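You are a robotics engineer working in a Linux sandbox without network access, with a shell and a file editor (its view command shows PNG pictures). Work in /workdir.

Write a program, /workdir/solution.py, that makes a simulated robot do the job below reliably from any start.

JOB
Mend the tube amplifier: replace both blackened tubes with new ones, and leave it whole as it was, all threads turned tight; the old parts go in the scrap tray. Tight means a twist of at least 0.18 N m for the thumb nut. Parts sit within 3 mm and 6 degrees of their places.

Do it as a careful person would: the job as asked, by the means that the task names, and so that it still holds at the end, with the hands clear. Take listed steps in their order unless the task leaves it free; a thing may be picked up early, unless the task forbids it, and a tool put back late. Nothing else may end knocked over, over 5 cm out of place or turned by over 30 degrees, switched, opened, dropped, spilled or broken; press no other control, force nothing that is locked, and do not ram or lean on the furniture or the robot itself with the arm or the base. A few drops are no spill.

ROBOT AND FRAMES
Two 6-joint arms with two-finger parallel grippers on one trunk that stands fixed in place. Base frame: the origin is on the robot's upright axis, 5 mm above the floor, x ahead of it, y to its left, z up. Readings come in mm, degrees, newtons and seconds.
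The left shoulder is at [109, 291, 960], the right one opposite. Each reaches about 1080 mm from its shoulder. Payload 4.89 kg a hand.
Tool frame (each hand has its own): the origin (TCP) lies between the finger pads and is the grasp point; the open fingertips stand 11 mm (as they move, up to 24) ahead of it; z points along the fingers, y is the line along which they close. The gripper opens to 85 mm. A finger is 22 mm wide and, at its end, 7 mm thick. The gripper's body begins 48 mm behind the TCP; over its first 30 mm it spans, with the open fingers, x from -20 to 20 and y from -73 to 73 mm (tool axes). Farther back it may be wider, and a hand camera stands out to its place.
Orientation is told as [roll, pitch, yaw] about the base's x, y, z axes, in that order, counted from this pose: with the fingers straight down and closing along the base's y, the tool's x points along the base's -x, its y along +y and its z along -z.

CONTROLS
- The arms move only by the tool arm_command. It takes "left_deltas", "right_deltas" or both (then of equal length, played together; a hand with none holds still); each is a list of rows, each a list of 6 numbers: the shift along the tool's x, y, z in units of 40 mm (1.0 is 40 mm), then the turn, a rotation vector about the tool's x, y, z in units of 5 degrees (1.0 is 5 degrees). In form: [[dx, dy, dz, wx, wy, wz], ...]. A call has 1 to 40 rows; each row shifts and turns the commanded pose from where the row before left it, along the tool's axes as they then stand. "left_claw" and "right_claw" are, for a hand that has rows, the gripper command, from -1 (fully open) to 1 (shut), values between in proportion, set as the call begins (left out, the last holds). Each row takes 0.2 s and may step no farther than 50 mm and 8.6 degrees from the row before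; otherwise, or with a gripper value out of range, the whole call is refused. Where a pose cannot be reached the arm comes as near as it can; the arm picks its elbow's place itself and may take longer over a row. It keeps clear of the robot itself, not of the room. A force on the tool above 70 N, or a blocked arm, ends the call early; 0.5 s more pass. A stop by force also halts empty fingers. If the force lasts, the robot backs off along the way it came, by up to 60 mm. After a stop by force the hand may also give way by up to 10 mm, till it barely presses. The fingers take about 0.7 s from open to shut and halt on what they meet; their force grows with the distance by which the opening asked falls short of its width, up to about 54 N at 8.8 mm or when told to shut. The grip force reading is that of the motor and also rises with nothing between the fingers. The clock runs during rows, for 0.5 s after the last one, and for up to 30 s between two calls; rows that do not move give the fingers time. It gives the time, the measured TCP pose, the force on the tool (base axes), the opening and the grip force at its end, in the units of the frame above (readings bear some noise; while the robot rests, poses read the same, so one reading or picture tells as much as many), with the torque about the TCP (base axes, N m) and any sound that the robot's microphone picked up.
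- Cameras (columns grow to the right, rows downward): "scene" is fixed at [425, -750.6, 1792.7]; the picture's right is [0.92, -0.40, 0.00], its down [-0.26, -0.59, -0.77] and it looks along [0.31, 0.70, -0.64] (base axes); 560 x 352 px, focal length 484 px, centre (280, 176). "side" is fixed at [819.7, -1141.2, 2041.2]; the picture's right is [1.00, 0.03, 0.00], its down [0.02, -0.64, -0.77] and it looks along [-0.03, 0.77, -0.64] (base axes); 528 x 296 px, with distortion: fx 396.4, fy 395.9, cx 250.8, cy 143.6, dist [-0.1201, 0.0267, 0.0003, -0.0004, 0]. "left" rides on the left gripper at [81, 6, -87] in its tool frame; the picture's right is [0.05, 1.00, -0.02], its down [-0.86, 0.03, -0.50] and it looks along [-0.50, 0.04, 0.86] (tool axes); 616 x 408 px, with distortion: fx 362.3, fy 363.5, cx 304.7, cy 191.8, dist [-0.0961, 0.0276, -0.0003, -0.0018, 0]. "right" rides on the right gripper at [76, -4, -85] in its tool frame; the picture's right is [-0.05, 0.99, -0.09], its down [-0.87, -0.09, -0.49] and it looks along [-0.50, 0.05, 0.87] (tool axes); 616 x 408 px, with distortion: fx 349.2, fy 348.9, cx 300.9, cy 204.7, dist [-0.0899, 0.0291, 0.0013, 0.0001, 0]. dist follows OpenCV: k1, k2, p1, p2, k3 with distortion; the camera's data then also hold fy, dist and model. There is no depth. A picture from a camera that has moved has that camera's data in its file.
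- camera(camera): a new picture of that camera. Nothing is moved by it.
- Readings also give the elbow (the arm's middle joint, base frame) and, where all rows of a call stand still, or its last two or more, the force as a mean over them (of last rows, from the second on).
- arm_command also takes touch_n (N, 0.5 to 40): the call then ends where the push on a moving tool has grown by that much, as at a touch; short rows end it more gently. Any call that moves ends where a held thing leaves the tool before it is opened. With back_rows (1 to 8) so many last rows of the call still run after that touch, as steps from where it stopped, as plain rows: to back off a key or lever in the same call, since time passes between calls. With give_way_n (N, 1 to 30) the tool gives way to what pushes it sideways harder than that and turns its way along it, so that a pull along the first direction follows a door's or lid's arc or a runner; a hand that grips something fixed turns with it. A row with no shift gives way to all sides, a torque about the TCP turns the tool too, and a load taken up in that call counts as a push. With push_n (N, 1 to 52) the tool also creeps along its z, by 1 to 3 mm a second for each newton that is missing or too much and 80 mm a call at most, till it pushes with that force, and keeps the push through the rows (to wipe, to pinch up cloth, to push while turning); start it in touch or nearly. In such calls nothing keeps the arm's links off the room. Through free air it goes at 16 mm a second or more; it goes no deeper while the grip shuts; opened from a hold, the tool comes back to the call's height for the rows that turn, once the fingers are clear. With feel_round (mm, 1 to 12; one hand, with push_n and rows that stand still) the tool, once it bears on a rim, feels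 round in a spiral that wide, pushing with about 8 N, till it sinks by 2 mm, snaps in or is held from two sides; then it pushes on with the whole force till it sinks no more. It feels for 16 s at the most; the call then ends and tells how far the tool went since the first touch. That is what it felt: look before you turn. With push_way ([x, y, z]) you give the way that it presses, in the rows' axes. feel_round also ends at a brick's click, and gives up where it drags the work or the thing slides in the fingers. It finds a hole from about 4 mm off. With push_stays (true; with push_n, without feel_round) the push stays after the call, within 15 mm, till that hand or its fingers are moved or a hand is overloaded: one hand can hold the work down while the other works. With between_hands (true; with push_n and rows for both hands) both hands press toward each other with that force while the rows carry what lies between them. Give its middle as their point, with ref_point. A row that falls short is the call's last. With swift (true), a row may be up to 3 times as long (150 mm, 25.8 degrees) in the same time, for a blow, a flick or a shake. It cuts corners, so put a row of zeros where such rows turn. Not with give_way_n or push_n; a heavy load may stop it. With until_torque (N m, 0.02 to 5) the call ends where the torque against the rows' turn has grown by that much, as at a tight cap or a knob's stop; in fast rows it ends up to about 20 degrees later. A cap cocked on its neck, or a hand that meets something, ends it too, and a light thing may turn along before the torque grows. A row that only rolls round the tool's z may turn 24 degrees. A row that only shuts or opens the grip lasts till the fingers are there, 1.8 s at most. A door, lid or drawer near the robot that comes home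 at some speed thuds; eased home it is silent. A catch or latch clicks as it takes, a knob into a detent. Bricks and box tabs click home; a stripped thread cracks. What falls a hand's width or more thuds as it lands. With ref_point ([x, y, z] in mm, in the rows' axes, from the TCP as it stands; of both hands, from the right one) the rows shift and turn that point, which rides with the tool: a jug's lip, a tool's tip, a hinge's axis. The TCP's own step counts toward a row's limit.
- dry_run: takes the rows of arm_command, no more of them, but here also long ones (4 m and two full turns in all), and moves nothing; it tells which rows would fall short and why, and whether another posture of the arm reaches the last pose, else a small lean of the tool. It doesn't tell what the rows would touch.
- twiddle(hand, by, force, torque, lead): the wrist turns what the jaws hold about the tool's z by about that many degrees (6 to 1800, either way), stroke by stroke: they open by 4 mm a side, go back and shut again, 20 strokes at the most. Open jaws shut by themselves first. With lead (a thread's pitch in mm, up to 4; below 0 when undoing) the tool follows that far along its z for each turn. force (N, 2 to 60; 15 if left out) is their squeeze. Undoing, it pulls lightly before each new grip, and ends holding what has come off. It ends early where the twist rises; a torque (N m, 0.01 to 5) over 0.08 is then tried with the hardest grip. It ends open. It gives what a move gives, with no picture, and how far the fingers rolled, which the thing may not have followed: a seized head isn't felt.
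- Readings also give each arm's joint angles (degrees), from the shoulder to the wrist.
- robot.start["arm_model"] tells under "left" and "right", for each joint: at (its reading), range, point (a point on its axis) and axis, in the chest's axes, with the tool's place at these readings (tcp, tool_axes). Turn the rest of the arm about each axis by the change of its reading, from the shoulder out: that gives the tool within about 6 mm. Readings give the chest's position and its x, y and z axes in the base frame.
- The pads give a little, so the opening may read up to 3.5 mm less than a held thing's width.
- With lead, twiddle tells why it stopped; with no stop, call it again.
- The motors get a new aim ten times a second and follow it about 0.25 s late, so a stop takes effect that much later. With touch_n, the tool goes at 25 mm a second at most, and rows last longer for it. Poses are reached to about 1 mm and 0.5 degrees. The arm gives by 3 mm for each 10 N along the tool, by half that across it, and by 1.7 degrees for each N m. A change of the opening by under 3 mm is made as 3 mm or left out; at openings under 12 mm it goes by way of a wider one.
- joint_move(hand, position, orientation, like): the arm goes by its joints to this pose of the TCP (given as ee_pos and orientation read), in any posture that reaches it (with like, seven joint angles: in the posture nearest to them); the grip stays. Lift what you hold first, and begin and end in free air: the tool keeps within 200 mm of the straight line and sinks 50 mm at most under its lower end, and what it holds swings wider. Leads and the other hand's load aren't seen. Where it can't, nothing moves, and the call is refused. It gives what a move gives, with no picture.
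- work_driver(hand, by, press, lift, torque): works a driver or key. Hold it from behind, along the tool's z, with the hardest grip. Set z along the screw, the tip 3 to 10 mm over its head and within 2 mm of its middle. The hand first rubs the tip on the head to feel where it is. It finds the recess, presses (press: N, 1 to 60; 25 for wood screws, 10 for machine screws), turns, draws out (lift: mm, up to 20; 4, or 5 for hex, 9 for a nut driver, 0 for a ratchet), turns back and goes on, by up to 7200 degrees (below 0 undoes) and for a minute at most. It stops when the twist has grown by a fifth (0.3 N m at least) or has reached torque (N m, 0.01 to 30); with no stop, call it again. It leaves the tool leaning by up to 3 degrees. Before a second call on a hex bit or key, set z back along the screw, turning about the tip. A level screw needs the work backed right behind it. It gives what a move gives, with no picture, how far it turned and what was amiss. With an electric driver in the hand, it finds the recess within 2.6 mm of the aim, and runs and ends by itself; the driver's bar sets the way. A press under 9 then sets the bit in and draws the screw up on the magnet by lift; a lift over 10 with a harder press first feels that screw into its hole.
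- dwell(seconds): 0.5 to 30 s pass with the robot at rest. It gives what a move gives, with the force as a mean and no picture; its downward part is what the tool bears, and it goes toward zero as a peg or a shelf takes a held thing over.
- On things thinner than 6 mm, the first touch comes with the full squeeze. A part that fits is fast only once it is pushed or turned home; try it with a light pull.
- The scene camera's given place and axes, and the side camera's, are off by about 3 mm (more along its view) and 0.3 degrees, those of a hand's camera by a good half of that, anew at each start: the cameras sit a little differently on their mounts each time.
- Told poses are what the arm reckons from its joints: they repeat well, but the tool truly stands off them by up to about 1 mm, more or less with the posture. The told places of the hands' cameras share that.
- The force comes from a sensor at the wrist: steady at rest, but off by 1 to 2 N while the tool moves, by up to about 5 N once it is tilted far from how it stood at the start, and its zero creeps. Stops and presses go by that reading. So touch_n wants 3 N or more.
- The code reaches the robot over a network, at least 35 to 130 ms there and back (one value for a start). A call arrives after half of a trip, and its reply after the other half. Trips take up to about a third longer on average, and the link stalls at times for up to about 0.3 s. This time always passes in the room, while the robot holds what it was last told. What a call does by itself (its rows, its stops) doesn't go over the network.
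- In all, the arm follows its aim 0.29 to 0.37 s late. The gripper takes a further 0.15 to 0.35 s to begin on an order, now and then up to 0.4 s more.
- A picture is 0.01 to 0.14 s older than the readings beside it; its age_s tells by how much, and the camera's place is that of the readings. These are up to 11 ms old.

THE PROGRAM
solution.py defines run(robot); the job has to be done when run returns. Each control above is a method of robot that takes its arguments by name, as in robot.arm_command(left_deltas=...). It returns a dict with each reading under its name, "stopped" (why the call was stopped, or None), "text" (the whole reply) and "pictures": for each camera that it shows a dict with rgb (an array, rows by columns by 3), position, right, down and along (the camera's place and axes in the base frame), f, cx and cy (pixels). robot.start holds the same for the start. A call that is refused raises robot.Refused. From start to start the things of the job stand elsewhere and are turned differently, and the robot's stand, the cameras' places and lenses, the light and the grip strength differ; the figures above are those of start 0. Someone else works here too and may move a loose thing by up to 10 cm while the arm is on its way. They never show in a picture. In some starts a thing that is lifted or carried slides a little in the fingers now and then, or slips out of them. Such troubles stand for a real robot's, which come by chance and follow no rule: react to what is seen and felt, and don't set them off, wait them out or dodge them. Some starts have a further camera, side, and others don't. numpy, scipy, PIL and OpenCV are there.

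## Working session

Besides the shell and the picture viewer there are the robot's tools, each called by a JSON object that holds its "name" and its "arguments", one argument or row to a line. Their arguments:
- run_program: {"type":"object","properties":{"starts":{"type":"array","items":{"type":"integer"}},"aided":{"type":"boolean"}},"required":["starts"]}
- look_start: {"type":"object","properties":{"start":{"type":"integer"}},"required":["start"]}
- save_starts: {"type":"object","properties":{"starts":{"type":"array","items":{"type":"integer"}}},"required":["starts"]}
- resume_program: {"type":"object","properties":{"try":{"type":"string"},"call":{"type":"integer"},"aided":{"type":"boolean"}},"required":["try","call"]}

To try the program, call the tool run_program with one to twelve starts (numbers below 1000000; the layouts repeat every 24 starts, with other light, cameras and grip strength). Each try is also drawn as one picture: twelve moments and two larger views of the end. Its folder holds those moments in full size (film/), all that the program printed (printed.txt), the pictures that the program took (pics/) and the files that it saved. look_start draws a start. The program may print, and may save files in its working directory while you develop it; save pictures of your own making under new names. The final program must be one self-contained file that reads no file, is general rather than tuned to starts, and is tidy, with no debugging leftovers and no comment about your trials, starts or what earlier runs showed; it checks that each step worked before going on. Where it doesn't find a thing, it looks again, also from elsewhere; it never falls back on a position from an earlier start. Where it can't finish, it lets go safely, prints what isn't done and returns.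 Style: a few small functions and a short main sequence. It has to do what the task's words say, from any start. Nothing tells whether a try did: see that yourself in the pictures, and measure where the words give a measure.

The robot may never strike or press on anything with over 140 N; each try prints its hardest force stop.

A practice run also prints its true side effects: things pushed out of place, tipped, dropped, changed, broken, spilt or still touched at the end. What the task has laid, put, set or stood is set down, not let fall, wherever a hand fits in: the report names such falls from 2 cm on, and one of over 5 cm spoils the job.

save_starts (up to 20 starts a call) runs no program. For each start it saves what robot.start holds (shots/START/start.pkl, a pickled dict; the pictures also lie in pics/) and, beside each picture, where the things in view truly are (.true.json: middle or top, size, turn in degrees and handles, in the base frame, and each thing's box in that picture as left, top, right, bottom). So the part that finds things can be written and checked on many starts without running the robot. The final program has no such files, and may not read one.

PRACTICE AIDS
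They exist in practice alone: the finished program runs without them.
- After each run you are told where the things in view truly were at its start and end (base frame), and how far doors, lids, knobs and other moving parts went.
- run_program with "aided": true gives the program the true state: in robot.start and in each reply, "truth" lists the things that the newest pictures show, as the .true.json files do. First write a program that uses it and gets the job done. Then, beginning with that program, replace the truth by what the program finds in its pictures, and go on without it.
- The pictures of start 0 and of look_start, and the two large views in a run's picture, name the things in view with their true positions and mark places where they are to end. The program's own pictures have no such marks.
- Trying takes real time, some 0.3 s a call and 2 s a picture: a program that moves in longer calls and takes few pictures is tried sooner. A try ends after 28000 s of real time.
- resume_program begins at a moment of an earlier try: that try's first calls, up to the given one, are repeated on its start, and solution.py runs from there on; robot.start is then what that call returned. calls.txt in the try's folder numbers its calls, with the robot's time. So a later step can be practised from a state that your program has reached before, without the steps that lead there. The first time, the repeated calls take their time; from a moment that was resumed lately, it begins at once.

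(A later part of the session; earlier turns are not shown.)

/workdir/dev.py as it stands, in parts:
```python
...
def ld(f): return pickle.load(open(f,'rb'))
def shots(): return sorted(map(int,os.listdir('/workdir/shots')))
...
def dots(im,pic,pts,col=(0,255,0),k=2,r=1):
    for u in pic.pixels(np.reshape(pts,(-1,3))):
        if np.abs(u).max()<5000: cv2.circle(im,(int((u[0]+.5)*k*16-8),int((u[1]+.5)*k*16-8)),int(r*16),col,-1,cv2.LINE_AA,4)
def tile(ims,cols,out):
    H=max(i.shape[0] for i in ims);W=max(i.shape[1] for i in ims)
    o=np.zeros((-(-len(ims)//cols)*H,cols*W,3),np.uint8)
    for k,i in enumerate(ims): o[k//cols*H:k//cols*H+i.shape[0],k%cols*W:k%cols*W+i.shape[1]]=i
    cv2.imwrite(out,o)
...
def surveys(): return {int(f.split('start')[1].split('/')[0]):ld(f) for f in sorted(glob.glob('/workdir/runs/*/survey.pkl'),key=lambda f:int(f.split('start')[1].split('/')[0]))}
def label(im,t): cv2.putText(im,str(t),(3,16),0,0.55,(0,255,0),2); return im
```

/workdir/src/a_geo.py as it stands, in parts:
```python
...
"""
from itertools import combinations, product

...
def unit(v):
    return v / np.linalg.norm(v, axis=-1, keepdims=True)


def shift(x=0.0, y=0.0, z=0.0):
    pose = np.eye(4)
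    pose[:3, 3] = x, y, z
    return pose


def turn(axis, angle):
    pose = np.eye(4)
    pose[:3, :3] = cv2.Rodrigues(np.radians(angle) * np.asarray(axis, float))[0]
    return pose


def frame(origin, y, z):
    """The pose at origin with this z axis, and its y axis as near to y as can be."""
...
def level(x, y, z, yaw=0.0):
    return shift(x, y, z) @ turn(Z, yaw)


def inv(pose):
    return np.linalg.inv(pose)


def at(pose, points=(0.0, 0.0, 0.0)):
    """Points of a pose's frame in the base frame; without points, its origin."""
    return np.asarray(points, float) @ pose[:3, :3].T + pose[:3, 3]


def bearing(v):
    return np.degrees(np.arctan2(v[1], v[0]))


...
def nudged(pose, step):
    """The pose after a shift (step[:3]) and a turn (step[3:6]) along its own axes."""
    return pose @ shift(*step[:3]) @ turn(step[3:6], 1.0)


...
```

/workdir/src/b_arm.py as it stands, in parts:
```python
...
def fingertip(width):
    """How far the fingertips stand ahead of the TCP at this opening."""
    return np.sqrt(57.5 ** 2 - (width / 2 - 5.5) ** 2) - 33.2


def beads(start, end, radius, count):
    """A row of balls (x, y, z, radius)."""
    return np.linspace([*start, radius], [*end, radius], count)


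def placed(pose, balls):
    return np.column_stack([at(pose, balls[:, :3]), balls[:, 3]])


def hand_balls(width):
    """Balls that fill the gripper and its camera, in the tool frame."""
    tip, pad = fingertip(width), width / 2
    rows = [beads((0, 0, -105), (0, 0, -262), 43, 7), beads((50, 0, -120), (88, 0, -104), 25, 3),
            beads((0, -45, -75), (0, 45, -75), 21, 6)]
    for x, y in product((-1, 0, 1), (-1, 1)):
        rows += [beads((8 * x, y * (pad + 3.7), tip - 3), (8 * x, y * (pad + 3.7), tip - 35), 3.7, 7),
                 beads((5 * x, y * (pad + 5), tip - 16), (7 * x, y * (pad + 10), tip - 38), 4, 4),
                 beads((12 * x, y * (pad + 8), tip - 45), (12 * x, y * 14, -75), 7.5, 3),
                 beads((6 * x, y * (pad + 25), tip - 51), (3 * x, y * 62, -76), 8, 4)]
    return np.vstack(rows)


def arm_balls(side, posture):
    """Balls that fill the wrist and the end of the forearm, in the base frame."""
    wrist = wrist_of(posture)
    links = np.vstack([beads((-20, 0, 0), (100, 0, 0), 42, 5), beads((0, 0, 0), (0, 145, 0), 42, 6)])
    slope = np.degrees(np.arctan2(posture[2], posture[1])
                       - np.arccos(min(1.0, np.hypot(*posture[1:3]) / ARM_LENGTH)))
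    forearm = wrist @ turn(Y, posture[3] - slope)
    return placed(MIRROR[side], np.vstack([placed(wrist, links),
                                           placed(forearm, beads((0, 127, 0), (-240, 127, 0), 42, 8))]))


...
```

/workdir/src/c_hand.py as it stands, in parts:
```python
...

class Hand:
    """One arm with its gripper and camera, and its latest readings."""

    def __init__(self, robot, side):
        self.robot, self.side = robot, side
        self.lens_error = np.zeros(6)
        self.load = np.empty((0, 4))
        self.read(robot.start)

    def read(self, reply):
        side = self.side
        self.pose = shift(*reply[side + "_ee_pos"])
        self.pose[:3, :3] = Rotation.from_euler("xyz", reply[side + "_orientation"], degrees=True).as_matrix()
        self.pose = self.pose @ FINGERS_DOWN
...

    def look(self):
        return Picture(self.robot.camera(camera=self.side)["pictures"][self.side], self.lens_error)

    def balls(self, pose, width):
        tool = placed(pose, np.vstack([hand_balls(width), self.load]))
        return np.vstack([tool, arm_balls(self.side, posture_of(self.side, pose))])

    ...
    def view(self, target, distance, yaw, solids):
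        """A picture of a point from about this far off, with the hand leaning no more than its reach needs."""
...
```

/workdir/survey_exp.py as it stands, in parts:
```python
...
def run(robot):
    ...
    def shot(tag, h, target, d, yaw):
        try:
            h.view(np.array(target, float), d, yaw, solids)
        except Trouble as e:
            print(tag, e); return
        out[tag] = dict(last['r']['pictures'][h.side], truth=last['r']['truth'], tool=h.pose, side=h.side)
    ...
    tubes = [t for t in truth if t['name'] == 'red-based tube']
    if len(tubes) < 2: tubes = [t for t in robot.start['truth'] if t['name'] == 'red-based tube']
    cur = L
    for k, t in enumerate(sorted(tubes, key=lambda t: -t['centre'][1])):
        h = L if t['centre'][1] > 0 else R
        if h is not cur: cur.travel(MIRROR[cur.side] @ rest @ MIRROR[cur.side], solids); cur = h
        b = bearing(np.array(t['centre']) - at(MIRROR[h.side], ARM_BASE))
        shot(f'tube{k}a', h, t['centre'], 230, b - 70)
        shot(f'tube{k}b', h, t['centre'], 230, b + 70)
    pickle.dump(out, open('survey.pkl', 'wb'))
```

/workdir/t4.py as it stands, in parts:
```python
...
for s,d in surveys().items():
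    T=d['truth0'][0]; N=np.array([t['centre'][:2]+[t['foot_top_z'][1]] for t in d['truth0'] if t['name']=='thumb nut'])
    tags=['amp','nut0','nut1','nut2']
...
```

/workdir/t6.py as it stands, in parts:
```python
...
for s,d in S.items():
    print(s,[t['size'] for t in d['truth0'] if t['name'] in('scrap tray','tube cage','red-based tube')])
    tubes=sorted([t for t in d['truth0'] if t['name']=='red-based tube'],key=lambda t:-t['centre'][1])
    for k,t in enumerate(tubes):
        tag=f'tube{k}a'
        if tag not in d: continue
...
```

View /workdir/v/a.png

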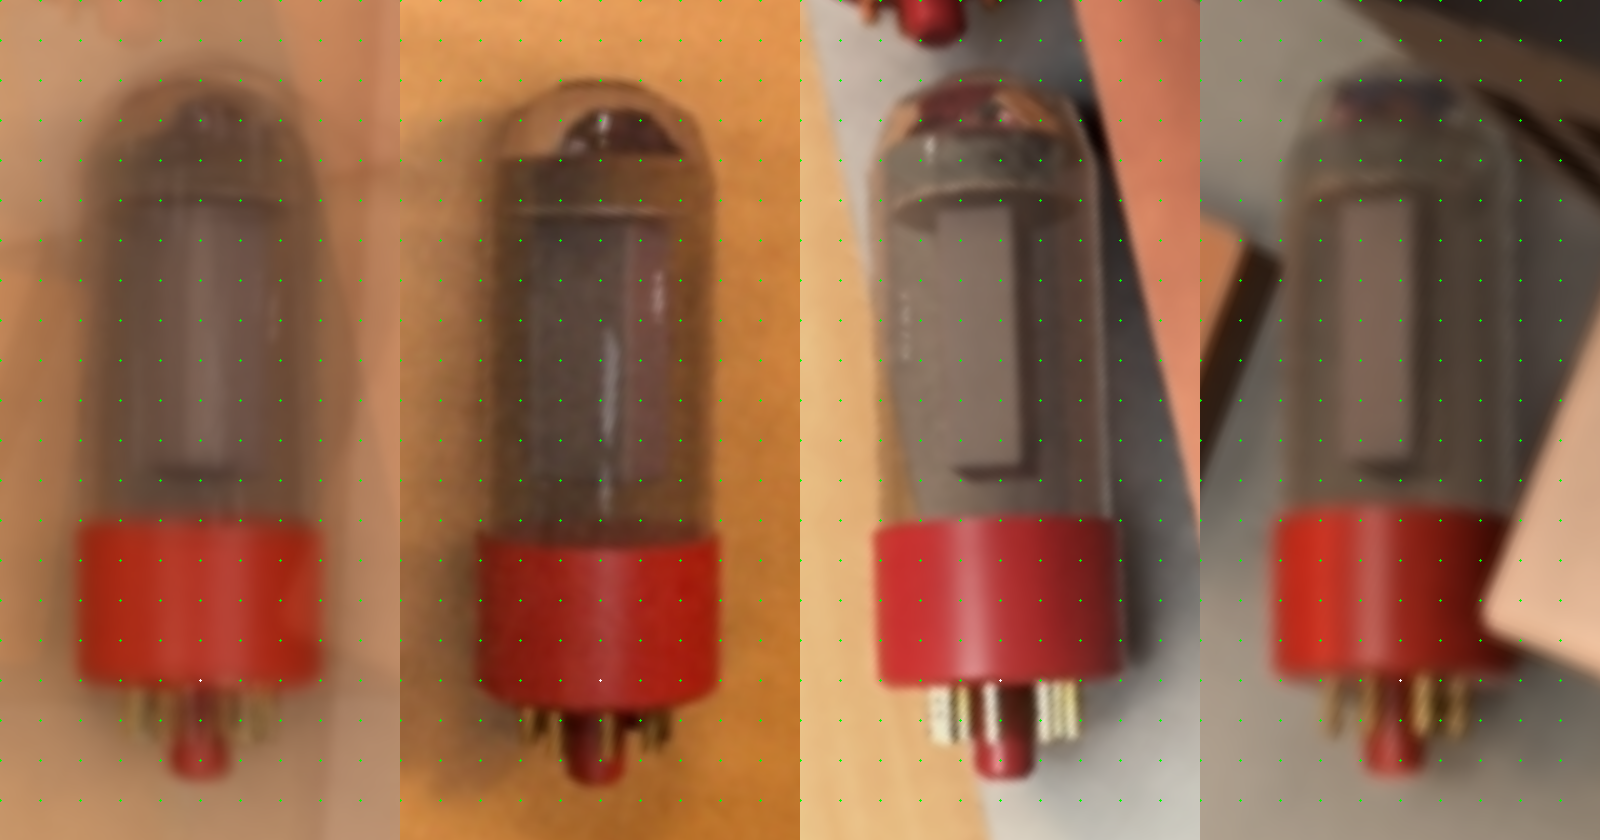

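View /workdir/v/b.png

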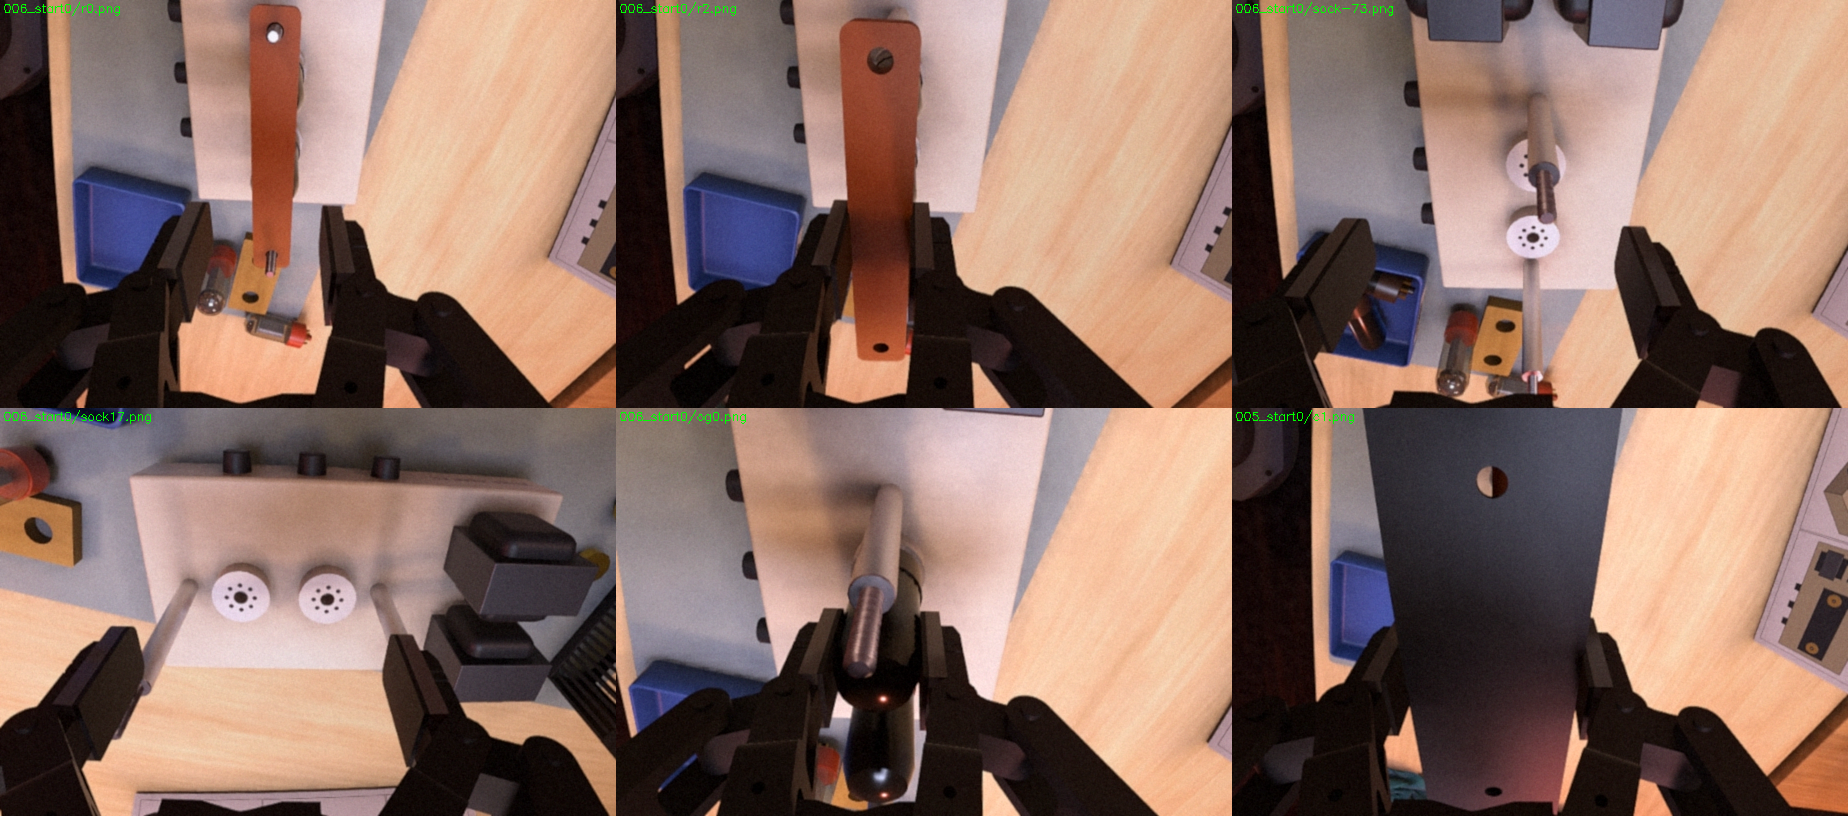

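```bash
cd /workdir
cp -r src src_old1
mv src/d_pic.py src/c_pic.py; mv src/c_hand.py src/d_hand.py
cat > src/c_pic.py <<'EOF'


# ---------------------------------------------------------------- pictures

class Picture:
    """A camera's picture with the geometry to measure in it."""

    def __init__(self, shot):
        self.rgb = cv2.GaussianBlur(np.asarray(shot["rgb"], np.float32), (0, 0), 0.7)
        self.pose = frame(shot["position"], np.array(shot["down"]), np.array(shot["along"]))
        self.focal, self.centre = np.array([shot["f"], shot.get("fy", shot["f"])]), [shot["cx"], shot["cy"]]
        self.dist = shot.get("dist", np.zeros(5))

    def pixels(self, points):
        local = at(inv(self.pose), points)
        depth = np.maximum(local[..., 2], 1.0)
        x, y = local[..., 0] / depth, local[..., 1] / depth
        k1, k2, p1, p2, k3 = self.dist
        r2 = np.minimum(x * x + y * y, 2.0)
        radial = 1 + r2 * (k1 + r2 * (k2 + r2 * k3)) + np.clip(2 * (p1 * y + p2 * x), -0.1, 0.1)
        return np.stack([x * radial + p2 * r2, y * radial + p1 * r2], axis=-1) * self.focal + self.centre

    def pitch(self, point):
        """The size of a pixel at a point."""
        return np.linalg.norm(point - at(self.pose)) / self.focal[0]

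    def sample(self, pixels):
        """The colours at these pixels; NaN where nothing is seen."""
        places = [pixels[..., 1], pixels[..., 0]]
        return np.stack([ndimage.map_coordinates(self.rgb[..., c], places, order=1, cval=np.nan)
                         for c in range(3)], axis=-1)

    def colours(self, points):
        return self.sample(self.pixels(points))

    def plan(self, centre, span, cell):
        """The points of a level square grid round centre, and the colours seen at them."""
        ticks = np.arange(-round(span / cell), round(span / cell) + 1) * cell
        grid = np.stack(np.meshgrid(ticks, ticks, [0.0], indexing="ij"), axis=-1)[:, :, 0] + centre
        return grid, self.colours(grid)

    def blot(self, balls):
        """Leave out what these balls cover."""
        for ball, pixel in zip(balls, self.pixels(balls[:, :3])):
            if np.abs(pixel).max() < 2000:
                radius = int((ball[3] + 1.5) / self.pitch(ball[:3]))
                cv2.circle(self.rgb, pixel.astype(int).tolist(), radius, [np.nan] * 3, -1)


def darkness(rgb):
    return -np.log(np.clip(rgb.mean(axis=-1), 60, 170))


def blueness(rgb):
    return np.log((rgb[..., 2] + 15) / (rgb[..., :2].mean(axis=-1) + 15))


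def redness(rgb):
    return np.log((rgb[..., 0] + 20) / (rgb[..., 1] + 20))


def blur(values, sigma):
    """A Gaussian mean that leaves out NaN."""
    known = np.isfinite(values)
    total, weight = (cv2.GaussianBlur(a.astype(np.float32), (0, 0), sigma) for a in (np.nan_to_num(values), known))
    return np.where(known, total / np.maximum(weight, 1e-6), np.nan)


def spots(picture, centre, span, radius, feature, count):
    """The places at centre's height where a patch of this radius stands out most by a feature."""
    grid, rgb = picture.plan(centre, span, radius / 6)
    excess = np.nan_to_num(blur(feature(rgb), 3.2) - blur(feature(rgb), 7.0))
    peaks = (excess == ndimage.maximum_filter(excess, 11)) & (excess > 0.03)
    return grid[peaks][np.argsort(-excess[peaks])[:count]]


def contrast(picture, values, bodies, margin):
    """How clearly the silhouette of some convex bodies stands out in a picture's values from a margin round it."""
    outlines = [picture.pixels(body) for body in bodies]
    rim, corners = int(margin / picture.pitch(bodies[0][0])) + 2, np.vstack(outlines)
    low, high = np.clip([corners.min(axis=0) - rim - 1, corners.max(axis=0) + rim + 2], 0, values.shape[::-1]).astype(int)
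    share = min(1.0, np.prod(high - low) / np.prod(np.ptp(corners, axis=0) + 2 * rim))
    if share < 0.3:
        return 0.0
    values = values[low[1]:high[1], low[0]:high[0]]
    inside = np.zeros(values.shape, np.uint8)
    for outline in outlines:
        cv2.fillConvexPoly(inside, cv2.convexHull(((outline - low) * 16).astype(np.int32)), 1, shift=4)
    around = cv2.dilate(inside, np.ones((2 * rim + 1,) * 2, np.uint8)) - inside
    means, spreads = np.transpose([np.ravel(cv2.meanStdDev(values, mask=mask)) for mask in (inside, around)])
    return share * around.any() * max(0.0, means[0] - means[1]) / np.sqrt(spreads @ spreads + 0.02)


def climb(merit, pose, stride, angle):
    """Improve a level pose by ever smaller shifts and turns: (merit, pose)."""
    best, steps = merit(pose), np.diag([stride] * 3 + [angle] * 3)[[0, 1, 5]]
    for size in (1, 0.5, 0.25, 0.12):
        before = None
        while best != before:
            before = best
            for step in np.vstack([steps, -steps]) * size:
                best, pose = max((best, pose), (merit(nudged(pose, step)), nudged(pose, step)), key=first)
    return best, pose


# ---------------------------------------------------------------- outlines

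# An outline is an array of short strokes (n x 2 points) that lie along a thing's edges.

def line(start, end, count):
    points = np.linspace(start, end, count + 1)
    return np.stack([points[:-1], points[1:]], axis=1)


def circle(radius, z=0.0, y=0.0, count=24):
    angles, radius = line(0, 2 * np.pi, count), radius / np.cos(np.pi / count)
    return np.stack([radius * np.cos(angles), radius * np.sin(angles) + y, np.full_like(angles, z)], axis=-1)


def rectangle(width, length, corner=4.0):
    x, y = width / 2, length / 2
    half = np.vstack([line((x, corner - y, 0), (x, y - corner, 0), int(length / 6)),
                      line((corner - x, y, 0), (x - corner, y, 0), int(width / 3))])
    return np.vstack([half, -half])


def flanks(eye, radius, low, high, count, y=0.0):
    """The sides of an upright cylinder as seen from a point."""
    x = radius * min(0.9, radius / np.hypot(eye[0], eye[1] - y))
    side = line((x, np.sqrt(radius ** 2 - x ** 2), low), (x, np.sqrt(radius ** 2 - x ** 2), high), count)
    return at(level(0, y, 0, bearing(eye - y * Y)), np.vstack([side, side * [1, -1, 1]]))


def sweep(picture, outline_from, pose, span, turns=(0,)):
    """The level shift (up to span) and the turn that lay an outline best on a picture's edges: (merit, pose).

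    outline_from(eye) gives the outline in its own frame as it is seen from a point.
    """
    eye, centre = at(picture.pose), at(pose)
    cell = max(picture.pitch(centre), span / 130)
    poses = [shift(*centre) @ turn(Z, angle) @ shift(*-centre) @ pose for angle in turns]
    rays = [at(p, outline_from(at(inv(p), eye))) - eye for p in poses]
    flats = [(eye - centre + ray * (centre - eye)[2] / ray[..., 2:])[..., :2] / cell for ray in rays]
    rim, reach = min(400, int(np.abs(np.vstack(flats)).max()) + 1), int(span / cell)
    slopes = np.gradient(np.sqrt(picture.plan(centre, (rim + reach) * cell, cell)[1]), axis=(0, 1))
    edges = np.array([np.linalg.norm(slopes[1] * np.cos(a) - slopes[0] * np.sin(a), axis=-1)
                      for a in np.radians(range(0, 180, 15))], np.float32)
    edges = ndimage.gaussian_filter(np.sqrt(np.minimum(np.nan_to_num(edges), 1.2)), (0, 0.8, 0.8))
    edges -= 0.7 * edges.mean(axis=0)
    found = []
    for turned, flat in zip(poses, flats):
        ways = np.round(bearing((flat[:, 1] - flat[:, 0]).T) / 15).astype(int) % 12
        cells = np.clip(np.round(flat.mean(axis=1)).astype(int) + rim, 0, 2 * rim)
        merit = sum(edges[way, i:i + 2 * reach + 1, j:j + 2 * reach + 1] for way, (i, j) in zip(ways, cells))
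        best = np.array(np.unravel_index(merit.argmax(), merit.shape))
        found.append((merit.max() / len(flat), shift(*(best - reach) * cell) @ turned))
    return max(found, key=first)


def nearest_edges(picture, outline, reach):
    """For each stroke the best edge within reach: its pixel, its normal and a weight, NaN where it is not in view."""
    ends = picture.pixels(outline)
    middles, normals = ends.mean(axis=1), unit((ends[:, 1] - ends[:, 0])[:, ::-1] * [1, -1] + 1e-9)
    span = max(2.5, reach / picture.pitch(outline.mean(axis=(0, 1))))
    offsets = np.arange(-int(4 * span) - 4, int(4 * span) + 5) / 4
    tones = np.sqrt(picture.sample(middles[:, None] + offsets[:, None] * normals[:, None]))
    strength = ndimage.gaussian_filter1d(np.linalg.norm(tones[:, 8:] - tones[:, :-8], axis=-1), 1.5, axis=1)
    peaks = (strength[:, 1:-1] > strength[:, :-2]) & (strength[:, 1:-1] >= strength[:, 2:])
    merit = peaks * np.sqrt(strength[:, 1:-1]) * np.exp(-0.7 * (offsets[5:-5] / span) ** 2)
    pixels = middles + offsets[5:-5][merit.argmax(axis=1), None] * normals
    return pixels, normals, np.clip((merit.max(axis=1) - 0.45) / 0.7, 0, 1)


def fit(pictures, outline_from, pose, give, reaches=(2.5, 1.5, 0.8)):
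    """Fit a pose to the edges in the pictures: (share of the outline that lies on edges, pose).

    give tells how far the pose may be off along and about each of its axes.
    """
    start, values = pose, np.zeros(6)
    for reach in reaches:
        outlines = [outline_from(at(inv(pose), at(picture.pose))) for picture in pictures]
        pixels, normals, weights = map(np.concatenate, zip(*(
            nearest_edges(picture, at(pose, outline), reach) for picture, outline in zip(pictures, outlines))))

        def misses(v):
            drawn = [picture.pixels(at(nudged(start, v * give), outline.mean(axis=1)))
                     for picture, outline in zip(pictures, outlines)]
            return ((np.vstack(drawn) - pixels) * normals).sum(axis=1)

        values = least_squares(lambda v: np.r_[misses(v) * np.nan_to_num(weights), np.tile(v, 16) / 2], values,
                               loss="cauchy", f_scale=max(0.7, reach * 0.8)).x
        pose = nudged(start, values * give)
    hits = (np.abs(misses(values)) < 1.3) & (weights > 0.15)
    return hits.sum() / max(np.isfinite(weights).sum(), 0.7 * len(weights)), pose
EOF
cat >> src/a_geo.py <<'EOF'
first = itemgetter(0)
EOF
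sed -i 's/^from itertools import combinations, product/from functools import lru_cache\nfrom itertools import product\nfrom operator import itemgetter/' src/a_geo.py
python - <<'EOF'
import re
s=open('/workdir/src/d_hand.py').read()
s=s.replace('''        self.lens_error = np.zeros(6)
        self.load = np.empty((0, 4))
        self.read(robot.start)
''','''        self.read(robot.start)
        self.load = np.empty((0, 4))
        self.told_mount = inv(self.pose) @ Picture(robot.start["pictures"][side]).pose
        self.mount, self.mount_share = self.told_mount, 0.6
        self.calibrate(Picture(robot.start["pictures"][side]))
''')
s=s.replace('''    def look(self):
        return Picture(self.robot.camera(camera=self.side)["pictures"][self.side], self.lens_error)
''','''    def calibrate(self, picture):
        """Find how the camera truly sits on the hand from the open fingers in its picture."""
        picture.pose = self.told_mount
        for depth in (-3, 0, 3):
            pose = sweep(picture, lambda eye: OPEN_PADS, shift(z=depth), 7)[1]
            share, pose = fit([picture], lambda eye: OPEN_PADS, pose, (9, 9, 9, 0, 0, 0.3), (1.5, 1.0, 0.6))
            if share > self.mount_share:
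                self.mount, self.mount_share = inv(pose) @ self.told_mount, share

    def look(self):
        picture = Picture(self.robot.camera(camera=self.side)["pictures"][self.side])
        self.pose = picture.pose @ inv(self.told_mount)
        if self.width > 84.5 and self.mount_share < 0.95:
            self.calibrate(picture)
        picture.pose = self.pose @ self.mount
        picture.blot(placed(self.pose, finger_balls(self.width)))
        return picture
''')
s=s.replace('''

class Hand:''','''
OPEN_PADS = np.vstack([line(*edge) * [1, k, 1] for k in (-1, 1) for edge in (
    ((-10.8, 42.65, -20), (-10.8, 42.65, 4), 10), ((-6, 42.65, 10.8), (6, 42.65, 10.8), 10),
    ((11, 43, 7.7), (11, 48, 7.7), 8), ((11, 49.15, 1), (11, 49.15, 6.5), 5))])


class Hand:''').replace("fingers\n\nOPEN","fingers\nOPEN")
open('/workdir/src/d_hand.py','w').write(s)
s=open('/workdir/src/b_arm.py').read()
a=s.index('def hand_balls'); b=s.index('def arm_balls')
s=s[:a]+'''PALM = np.vstack([beads((0, 0, -105), (0, 0, -262), 43, 7), beads((50, 0, -120), (88, 0, -104), 25, 3),
                  beads((0, -45, -75), (0, 45, -75), 21, 6)])


@lru_cache(maxsize=None)
def finger_balls(width):
    """Balls that fill the fingers and their links at this opening, in the tool frame."""
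    tip, pad, rows = fingertip(width), width / 2, []
    for x, y in product((-1, 0, 1), (-1, 1)):
        rows += [beads((7.8 * x, y * (pad + 3.4), tip - 3), (7.8 * x, y * (pad + 3.4), tip - 35), 3.4, 7),
                 beads((5 * x, y * (pad + 6), tip - 14), (7 * x, y * (pad + 10), tip - 38), 4, 4),
                 beads((12 * x, y * (pad + 8), tip - 45), (12 * x, y * 14, -75), 7.5, 4),
                 beads((6 * x, y * (pad + 25), tip - 51), (3 * x, y * 62, -76), 8, 4)]
    return np.vstack(rows)


'''+s[b:]
open('/workdir/src/b_arm.py','w').write(s)
s=open('/workdir/src/d_hand.py').read()
s=s.replace("np.vstack([hand_balls(width), self.load])","np.vstack([PALM, finger_balls(width), self.load])")
open('/workdir/src/d_hand.py','w').write(s)
EOF
rm src/e_find.py
cat > src/e_parts.py <<'EOF'


# ---------------------------------------------------------------- the parts

# Measures are nominal: each is multiplied by the scale that is measured between the nuts.
STUD_Y, SOCKET_Y = 60.2, 26.0


class Part:
    """A loose part with a flat top; its frame has its origin in the middle of that top."""

    give = (4, 4, 6, 4, 4, 4)      # how far a fit may move it
    turns = range(-90, 90, 2)      # the turns that a search tries
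    least_share = 0.6

    def __init__(self, scale, pose=None, seat=None):
        self.scale, self.pose, self.seat = scale, pose, seat
        self.size = np.multiply(self.size, scale)

    def outline(self, eye):
        return self.edges(eye / self.scale) * self.scale

    def refit(self, picture, pose, span, turns=(0,)):
        return fit([picture], self.outline, sweep(picture, self.outline, pose, span, turns)[1], self.give)


class Nut(Part):
    name, size, turns = "thumb nut", (25.4, 25.4, 12.6), (0,)

    def edges(self, eye):
        return np.vstack([circle(12.6, count=36), circle(3.2, count=12)])


class Cage(Part):
    name, size = "cage", (54.4, 157.0, 104.7)

    def edges(self, eye):
        return np.vstack([rectangle(*type(self).size[:2]), *(circle(3.6, y=y, count=16) for y in (-STUD_Y, STUD_Y))])


class Bar(Cage):
    name, size = "retainer bar", (21.4, 140.0, 9.5)


class Stand(Part):
    name, size = "tube stand", (45.0, 107.0, 13.0)

    def edges(self, eye):
        return np.vstack([rectangle(*Stand.size[:2]), circle(10, y=-29), circle(10, y=29)])


class Tube(Part):
    """A tube's frame has its origin in the middle of its base, and z toward the glass top."""

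    name, size = "tube", (28.8, 28.8, 87.8)
    give, turns = (6, 6, 6, 8, 8, 0), range(0, 360, 4)
    TIP, BASE, TOP = -22.5, 10.2, 65.3

    def edges(self, eye):
        rims = np.vstack([circle(15.2, z) for z in (-self.BASE, self.BASE)])
        dome = at(frame((self.TOP - 14.4) * Z, np.cross(Z, eye), eye - (self.TOP - 14.4) * Z), circle(14.4))
        return np.vstack([flanks(eye, 15.4, -9, 9, 10), flanks(eye, 14.4, 14, 52, 14), flanks(eye, 3.7, -21, -18, 2),
                          rims[unit(rims.mean(axis=1)[:, :2]) @ unit(eye[:2]) > 0.15],
                          dome[dome[:, :, 2].min(axis=1) > self.TOP - 14]])

    def search(self, picture, near, span):
        """What looks like a new tube, lying or standing, within span of a point on the mat: (share, pose) each."""
        found = []
        for spot in spots(picture, near + 11 * Z, span, 17, redness, 6):
            ray = (at(picture.pose) - spot) / (at(picture.pose) - spot)[2]
            found += [self.refit(picture, level(*spot) @ turn(Y, 90), 7, self.turns),
                      self.refit(picture, level(*spot + 11 * ray), 18)]
        return found
EOF
cat >> dev.py <<'EOF'
class Fake:
    def __init__(s,start): s.start=start
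    def camera(s,camera): return {'pictures':{camera:s.shot}}
def hands(s):
    r=Fake(ld(f'/workdir/shots/{s}/start.pkl')); return {k:Hand(r,k) for k in ('left','right')}
def seen(H,shot,width=85.3):
    h=H[shot.get('side','left')]; h.robot.shot=shot; h.width=shot.get('width',width); return h.look()
def canvas(pic,k=2): return cv2.resize(np.clip(np.nan_to_num(pic.rgb,nan=90),0,255).astype(np.uint8)[:,:,::-1],None,fx=k,fy=k,interpolation=cv2.INTER_CUBIC if k>1 else cv2.INTER_AREA)
def drawn(pic,part,pose,half=60,size=240,text=''):
    k=size/(2*half/pic.pitch(at(pose))); im=canvas(pic,k)
    o=at(pose,part.outline(at(inv(pose),at(pic.pose)))); dots(im,pic,o.mean(1),k=k)
    return label(cv2.getRectSubPix(im,(size,size),tuple(map(float,pic.pixels(o.mean((0,1)))*k))),text)
EOF
cat > t7.py <<'EOF'
from dev import *
import time
S=surveys(); ims=[]
print([[round(h.mount_share,2) for h in hands(s).values()] for s in shots()])
for s,d in S.items():
    H=hands(s)
    sc=d['truth0'][0]['size'][0]/157; T=Tube(sc)
    tubes=sorted([t for t in d['truth0'] if t['name']=='red-based tube'],key=lambda t:-t['centre'][1])
    for k,t in enumerate(tubes):
      o=f'{s} {k} tilt {t["tilt"]}'
      for g in (f'tube{k}a',f'tube{k}b'):
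        p=seen(H,d[g])
        t1=min([x for x in d[g]['truth'] if x['name']=='red-based tube']+[t],key=lambda x:np.linalg.norm(np.subtract(x['centre'],t['centre']))+(20 if x is t else 0))
        c=np.array(t1['centre']); t0=time.time()
        F=T.search(p,np.r_[c[:2],d['truth0'][0]['foot_top_z'][1]-155*sc],120)
        good=[f for f in F if np.linalg.norm(at(f[1],[0,0,21])-c)<45] or F
        bad=[f[0] for f in F if min(np.linalg.norm(at(f[1],[0,0,21])-u['centre']) for u in tubes)>15]+[0]
        sh,pose=max(good,key=first)
        o+=f" | {sh:.2f} ({max(bad):.2f}) {(at(pose,[0,0,21.4*sc])-c).round(1)} {round(np.degrees(np.arccos(pose[2,2])))}"
        ims.append(drawn(p,T,pose,55,190,f'{s} {g[4:]} {sh:.2f}'))
      print(o,round(time.time()-t0,1))
tile(ims,10,'v/a.png')
EOF
python t7.py
```

```text
[[np.float64(0.98), np.float64(0.95)], [np.float64(0.97), np.float64(0.98)], [np.float64(0.97), np.float64(1.0)], [np.float64(1.0), np.float64(0.98)], [np.float64(1.0), np.float64(0.93)], [np.float64(1.0), np.float64(0.98)], [np.float64(0.97), np.float64(0.94)], [np.float64(1.0), np.float64(1.0)], [np.float64(0.95), np.float64(1.0)], [np.float64(0.98), np.float64(1.0)], [np.float64(0.95), np.float64(0.97)], [np.float64(0.93), np.float64(0.94)], [np.float64(1.0), np.float64(0.98)], [np.float64(0.93), np.float64(0.95)], [np.float64(0.98), np.float64(0.89)], [np.float64(1.0), np.float64(0.97)], [np.float64(0.97), np.float64(0.71)], [np.float64(0.95), np.float64(0.95)], [np.float64(1.0), np.float64(1.0)], [np.float64(0.95), np.float64(1.0)], [np.float64(1.0), np.float64(0.95)], [np.float64(0.94), np.float64(1.0)]]
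1 0 tilt 91 | 0.74 (0.55) [ 0.9 -3.2 -8.2] 90 | 0.92 (0.55) [ 2.8  4.5 -9. ] 90 0.8
1 1 tilt 91 | 0.85 (0.49) [-0.1  0.5 -0.9] 86 | 0.90 (0.50) [ 0.8  0.3 -1.7] 88 0.9
2 0 tilt 91 | 0.79 (0.45) [-3.9  1.9  2.8] 90 | 0.73 (0.60) [-1.5 -0.7  0.5] 86 0.7
2 1 tilt 91 | 0.85 (0.65) [ 0.  -2.6 -5.4] 89 | 0.85 (0.61) [ 0.1  0.1 -4.5] 90 1.2
4 0 tilt 91 | 0.93 (0.48) [ 3.1 -0.6 -4.7] 88 | 0.89 (0.57) [ 3.1  4.7 -6.6] 88 1.3
4 1 tilt 93 | 0.95 (0.51) [ 0.7 -0.9 -1.9] 90 | 0.78 (0.55) [ 2.   3.8 -7.6] 90 1.3
5 0 tilt 91 | 0.81 (0.51) [ 0.3 -1.5 -4.9] 90 | 0.95 (0.58) [ 2.7  2.2 -7.5] 88 0.8
5 1 tilt 91 | 0.88 (0.54) [ 0.7  0.7 -0.6] 88 | 0.83 (0.63) [0.3 0.3 0.1] 87 1.1
6 0 tilt 103 | 0.71 (0.48) [ 0.7 -1.6 -7.7] 97 | 0.77 (0.51) [ 1.9  1.4 -7.6] 96 1.0
6 1 tilt 83 | 0.73 (0.51) [-0.7 -1.4 -2.9] 82 | 0.88 (0.54) [ 0.8 -1.2 -4.1] 84 1.2
9 0 tilt 91 | 0.82 (0.45) [ 0.1 -2.9 -3.9] 88 | 0.79 (0.43) [ 2.1 -1.3 -3.9] 91 1.1
9 1 tilt 90 | 0.89 (0.46) [ 1.7 -3.6 -4.9] 86 | 0.79 (0.56) [ 0.4  2.  -4.2] 87 1.3
11 0 tilt 0 | 0.74 (0.55) [ 1.5 -2.1 -2.4] 1 | 0.88 (0.57) [ 1.5  0.4 -0.6] 2 0.9
11 1 tilt 91 | 0.90 (0.68) [-0.   0.8 -0.2] 87 | 0.81 (0.56) [ 0.3  1.5 -3.3] 88 1.2
13 0 tilt 91 | 0.71 (0.44) [ 0.3 -0.3 -5.5] 91 | 0.92 (0.45) [ 0.8  0.8 -2.4] 85 0.6
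13 1 tilt 91 | 0.64 (0.54) [ 0.8 -2.2 -5.6] 87 | 0.95 (0.55) [ 1.3  3.1 -5.2] 88 0.8
14 0 tilt 91 | 0.85 (0.48) [-0.8  0.5  0.7] 89 | 0.88 (0.42) [-0.6 -1.7  0.6] 89 1.6
14 1 tilt 91 | 0.90 (0.39) [-0.2 -1.5 -3.5] 87 | 0.87 (0.49) [ 0.3  1.8 -6.5] 92 1.2
17 0 tilt 83 | 0.81 (0.52) [ 1.1  0.6 -0.6] 79 | 0.93 (0.68) [ 2.5  5.5 -9.3] 83 1.0
17 1 tilt 91 | 0.80 (0.56) [ 3.4 -0.4 -7.3] 91 | 0.86 (0.52) [ 0.9  4.5 -7.3] 89 1.1
18 0 tilt 100 | 0.75 (0.48) [ 3.2 -2.2 -6.8] 94 | 0.95 (0.54) [ 0.8  1.3 -3.8] 92 1.1
18 1 tilt 91 | 0.76 (0.62) [ 1.1 -1.  -2.4] 87 | 0.82 (0.55) [-0.2 -2.4  4.9] 85 1.0
19 0 tilt 91 | 0.76 (0.56) [-0.2  0.1 -1.5] 85 | 0.76 (0.60) [ 1.9  1.4 -3. ] 87 0.9
19 1 tilt 91 | 0.73 (0.43) [-0.  -0.7  1. ] 85 | 0.82 (0.48) [ 0.5  1.4 -2.5] 85 1.2
```

View /workdir/v/a.png

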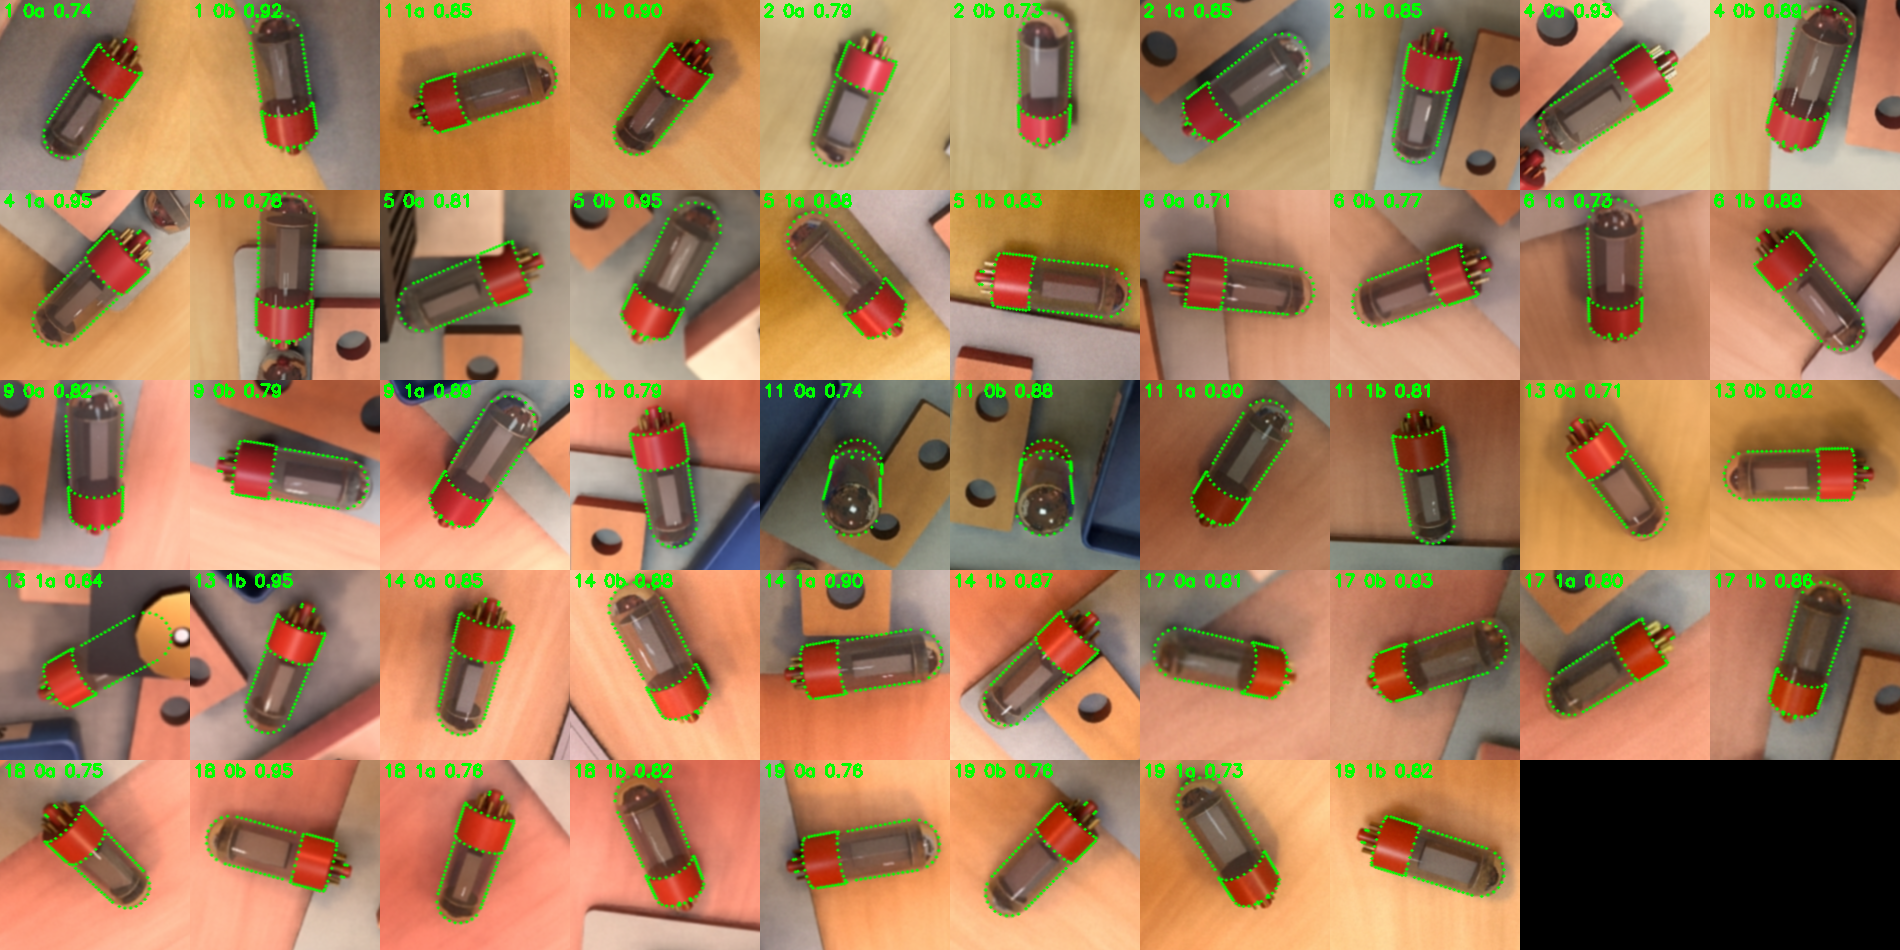

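```bash
cd /workdir && python - <<'EOF'
s=open('/workdir/src/c_pic.py').read()
s=s.replace('''    tones = np.sqrt(picture.sample(middles[:, None] + offsets[:, None] * normals[:, None]))
''','''    light = picture.sample(middles[:, None] + offsets[:, None] * normals[:, None]) ** GAMMA
    tones = light * 0.5 / GAMMA / (light.mean(axis=1, keepdims=True) + 10 ** GAMMA) ** (1 - 0.5 / GAMMA)
''').replace('''    hits = (np.abs(misses(values)) < 1.3) & (weights > 0.15)
''','''    hits = (np.abs(misses(values)) < 1.3) * np.nan_to_num(weights)
''').replace("class Picture:","GAMMA = 1\nclass Picture:")
open('/workdir/src/c_pic.py','w').write(s)
EOF
cat > t8.py <<'EOF'
import dev
from dev import *
S=surveys(); cases=[]
for s,d in S.items():
    H=hands(s); sc=d['truth0'][0]['size'][0]/157; T=Tube(sc)
    tubes=sorted([t for t in d['truth0'] if t['name']=='red-based tube'],key=lambda t:-t['centre'][1])
    for k,t in enumerate(tubes):
        P=[seen(H,d[g]) for g in (f'tube{k}a',f'tube{k}b')]
        t1=min([x for x in d[f'tube{k}b']['truth'] if x['name']=='red-based tube']+[t],key=lambda x:np.linalg.norm(np.subtract(x['centre'],t['centre']))+(20 if x is t else 0))
        cases.append((s,k,T,P,t1,tubes,d['truth0'][0]['foot_top_z'][1]-155*sc))
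for g in (0.5,1,2):
    dev.GAMMA=g; one=[];two=[];B=[]
    for s,k,T,P,t,tubes,z in cases:
        c=np.array(t['centre'])
        err=lambda f:[f[0],*(at(f[1],[0,0,21.4*T.scale])-c),np.degrees(np.arccos(f[1][2,2]))-t['tilt']]
        for p in P:
            F=T.search(p,np.r_[c[:2],z],120)
            f=max([f for f in F if np.linalg.norm(at(f[1],[0,0,21])-c)<45] or F,key=first); one.append(err(f))
            B.append(max([f[0] for f in F if min(np.linalg.norm(at(f[1],[0,0,21])-u['centre']) for u in tubes)>15]+[0]))
        two.append(err(fit(P,T.outline,f[1],T.give,(4,2.5,1.5,.8))))
    print(g,'one',np.mean(one,0),np.std(one,0),np.sort(np.array(one)[:,0])[:4],'bad',np.sort(B)[-4:]); print('   two',np.mean(two,0),np.std(two,0),np.abs(two).max(0))
EOF
python t8.py
```

```text
0.5 one [ 0.78  0.79  0.15 -3.44 -2.99] [0.08 1.35 2.15 3.21 2.52] [0.62 0.63 0.67 0.67] bad [0.55 0.55 0.57 0.66]
   two [ 0.66  0.81  1.27 -3.11 -2.72] [0.08 1.07 1.98 3.08 3.13] [0.84 3.15 5.91 9.98 7.99]
1 one [ 0.78  0.62  0.02 -2.44 -2.72] [0.08 1.31 1.92 3.08 2.68] [0.61 0.64 0.65 0.67] bad [0.57 0.61 0.66 0.67]
   two [ 0.68  0.59  0.69 -1.66 -1.54] [0.08 1.1  1.7  3.04 3.15] [0.82 3.13 5.06 9.46 8.05]
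2 one [ 0.78  0.42 -0.01 -1.   -2.5 ] [0.08 1.22 1.6  2.79 2.68] [0.58 0.61 0.62 0.62] bad [0.56 0.57 0.67 0.68]
   two [ 0.71  0.41  0.02 -0.18 -2.02] [0.08 0.76 0.86 2.07 2.24] [0.83 1.89 1.96 4.43 5.85]
```

```bash
cd /workdir && sed -i 's/^GAMMA = 1/GAMMA = 2/' src/c_pic.py && head -10 t8.py > t9.py && cat >> t9.py <<'EOF'
ims=[];R=[]
for s,k,T,P,t,tubes,z in cases:
    c=np.array(t['centre'])
    F=T.search(P[1],np.r_[c[:2],z],120)
    f=max([f for f in F if np.linalg.norm(at(f[1],[0,0,21])-c)<45] or F,key=first)
    sh,pose=fit(P,T.outline,f[1],T.give,(4,2.5,1.5,.8))
    ta=[x['centre'] for x in S[s][f'tube{k}a']['truth'] if x['name']=='red-based tube' and np.linalg.norm(x['centre']-c)<20]
    print(s,k,f'{sh:.2f}',(at(pose,[0,0,21.4*T.scale])-c).round(1),round(np.degrees(np.arccos(pose[2,2]))-t['tilt']),ta and ta[0]-c)
    for p in P:
        o=T.outline(at(inv(pose),at(p.pose))); px,n,w=nearest_edges(p,at(pose,o),1.5); m=o.mean(1)
        out=p.pixels(at(pose,m*[1.01,1.01,1]))-p.pixels(at(pose,m)); up=p.pixels(at(pose,m+.1*Z))-p.pixels(at(pose,m))
        e=((px-p.pixels(at(pose,m)))*n).sum(1)*p.pitch(c); eo=e*np.sign((out*n).sum(1)); eu=e*np.sign((up*n).sum(1)); zz=m[:,2]/T.scale; i=np.arange(len(m))
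        R.append([np.median(eo[:20]),np.median(eo[20:48]),np.median(eu[(i>51)&(zz<0)]),np.median(eu[(i>51)&(zz>0)&(zz<20)]),np.median(eu[(i>51)&(zz>58)])])
        if s in (1,6,9): ims.append(drawn(p,T,pose,52,320,f'{s} {k} {sh:.2f}'))
print(np.nanmedian(R,0),np.nanstd(R,0))
tile(ims,6,'v/a.png')
EOF
python t9.py
```

```text
1 0 0.65 [ 1.1  2.  -2.5] -3 [0. 0. 0.]
1 1 0.73 [-0.1 -0.1 -0.4] -2 [0. 0. 0.]
2 0 0.73 [-0.9  0.6 -0.5] -3 [0. 0. 0.]
2 1 0.73 [-0.1 -1.6 -3.5] 3 [0. 0. 0.]
4 0 0.72 [ 2.   2.  -1.3] 0 [0. 0. 0.]
4 1 0.70 [ 1.6  1.9 -3.7] -5 [0. 0. 0.]
5 0 0.85 [ 0.4 -0.1 -0.9] 0 [0. 0. 0.]
5 1 0.79 [ 0.6 -0.4  1.6] -3 [0. 0. 0.]
6 0 0.56 [ 0.9  0.4 -4.2] -4 [0. 0. 0.]
6 1 0.80 [-0.6 -1.2  1. ] -3 [0. 0. 0.]
9 0 0.75 [-0.8 -0.4  2.2] -2 [0. 0. 0.]
9 1 0.63 [ 0.4 -0.5  1.8] -4 [0. 0. 0.]
11 0 0.71 [ 1.3 -0.4  1.6] 1 [0. 0. 0.]
11 1 0.73 [ 0.2  0.2 -0.7] -1 [0. 0. 0.]
13 0 0.70 [-1.  -0.   0.4] -1 [0. 0. 0.]
13 1 0.61 [1.2 0.3 0.4] -5 [0. 0. 0.]
14 0 0.81 [ 0.4 -0.6 -0.8] -2 [0. 0. 0.]
14 1 0.55 [ 0.4  0.2 -2. ] -5 [0. 0. 0.]
17 0 0.68 [1.4 0.6 0.1] 1 [0. 0. 0.]
17 1 0.79 [0.8 0.7 2.2] -3 [0. 0. 0.]
18 0 0.71 [-0.4 -0.2  0.3] -2 [0. 0. 0.]
18 1 0.66 [ 0.  -1.2  3.9] -6 [0. 0. 0.]
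19 0 0.68 [ 0.  -0.2  1.8] -3 [0. 0. 0.]
19 1 0.63 [ 0.8 -0.7  2.4] 0 [0. 0. 0.]
[ 0.   -0.    0.   -0.24  0.17] [0.29 0.28 0.63 0.58 0.39]
numpy/_core/fromnumeric.py:3860: RuntimeWarning: Mean of empty slice.
  return _methods._mean(a, axis=axis, dtype=dtype,
numpy/_core/_methods.py:144: RuntimeWarning: invalid value encountered in scalar divide
  ret = ret.dtype.type(ret / rcount)
```

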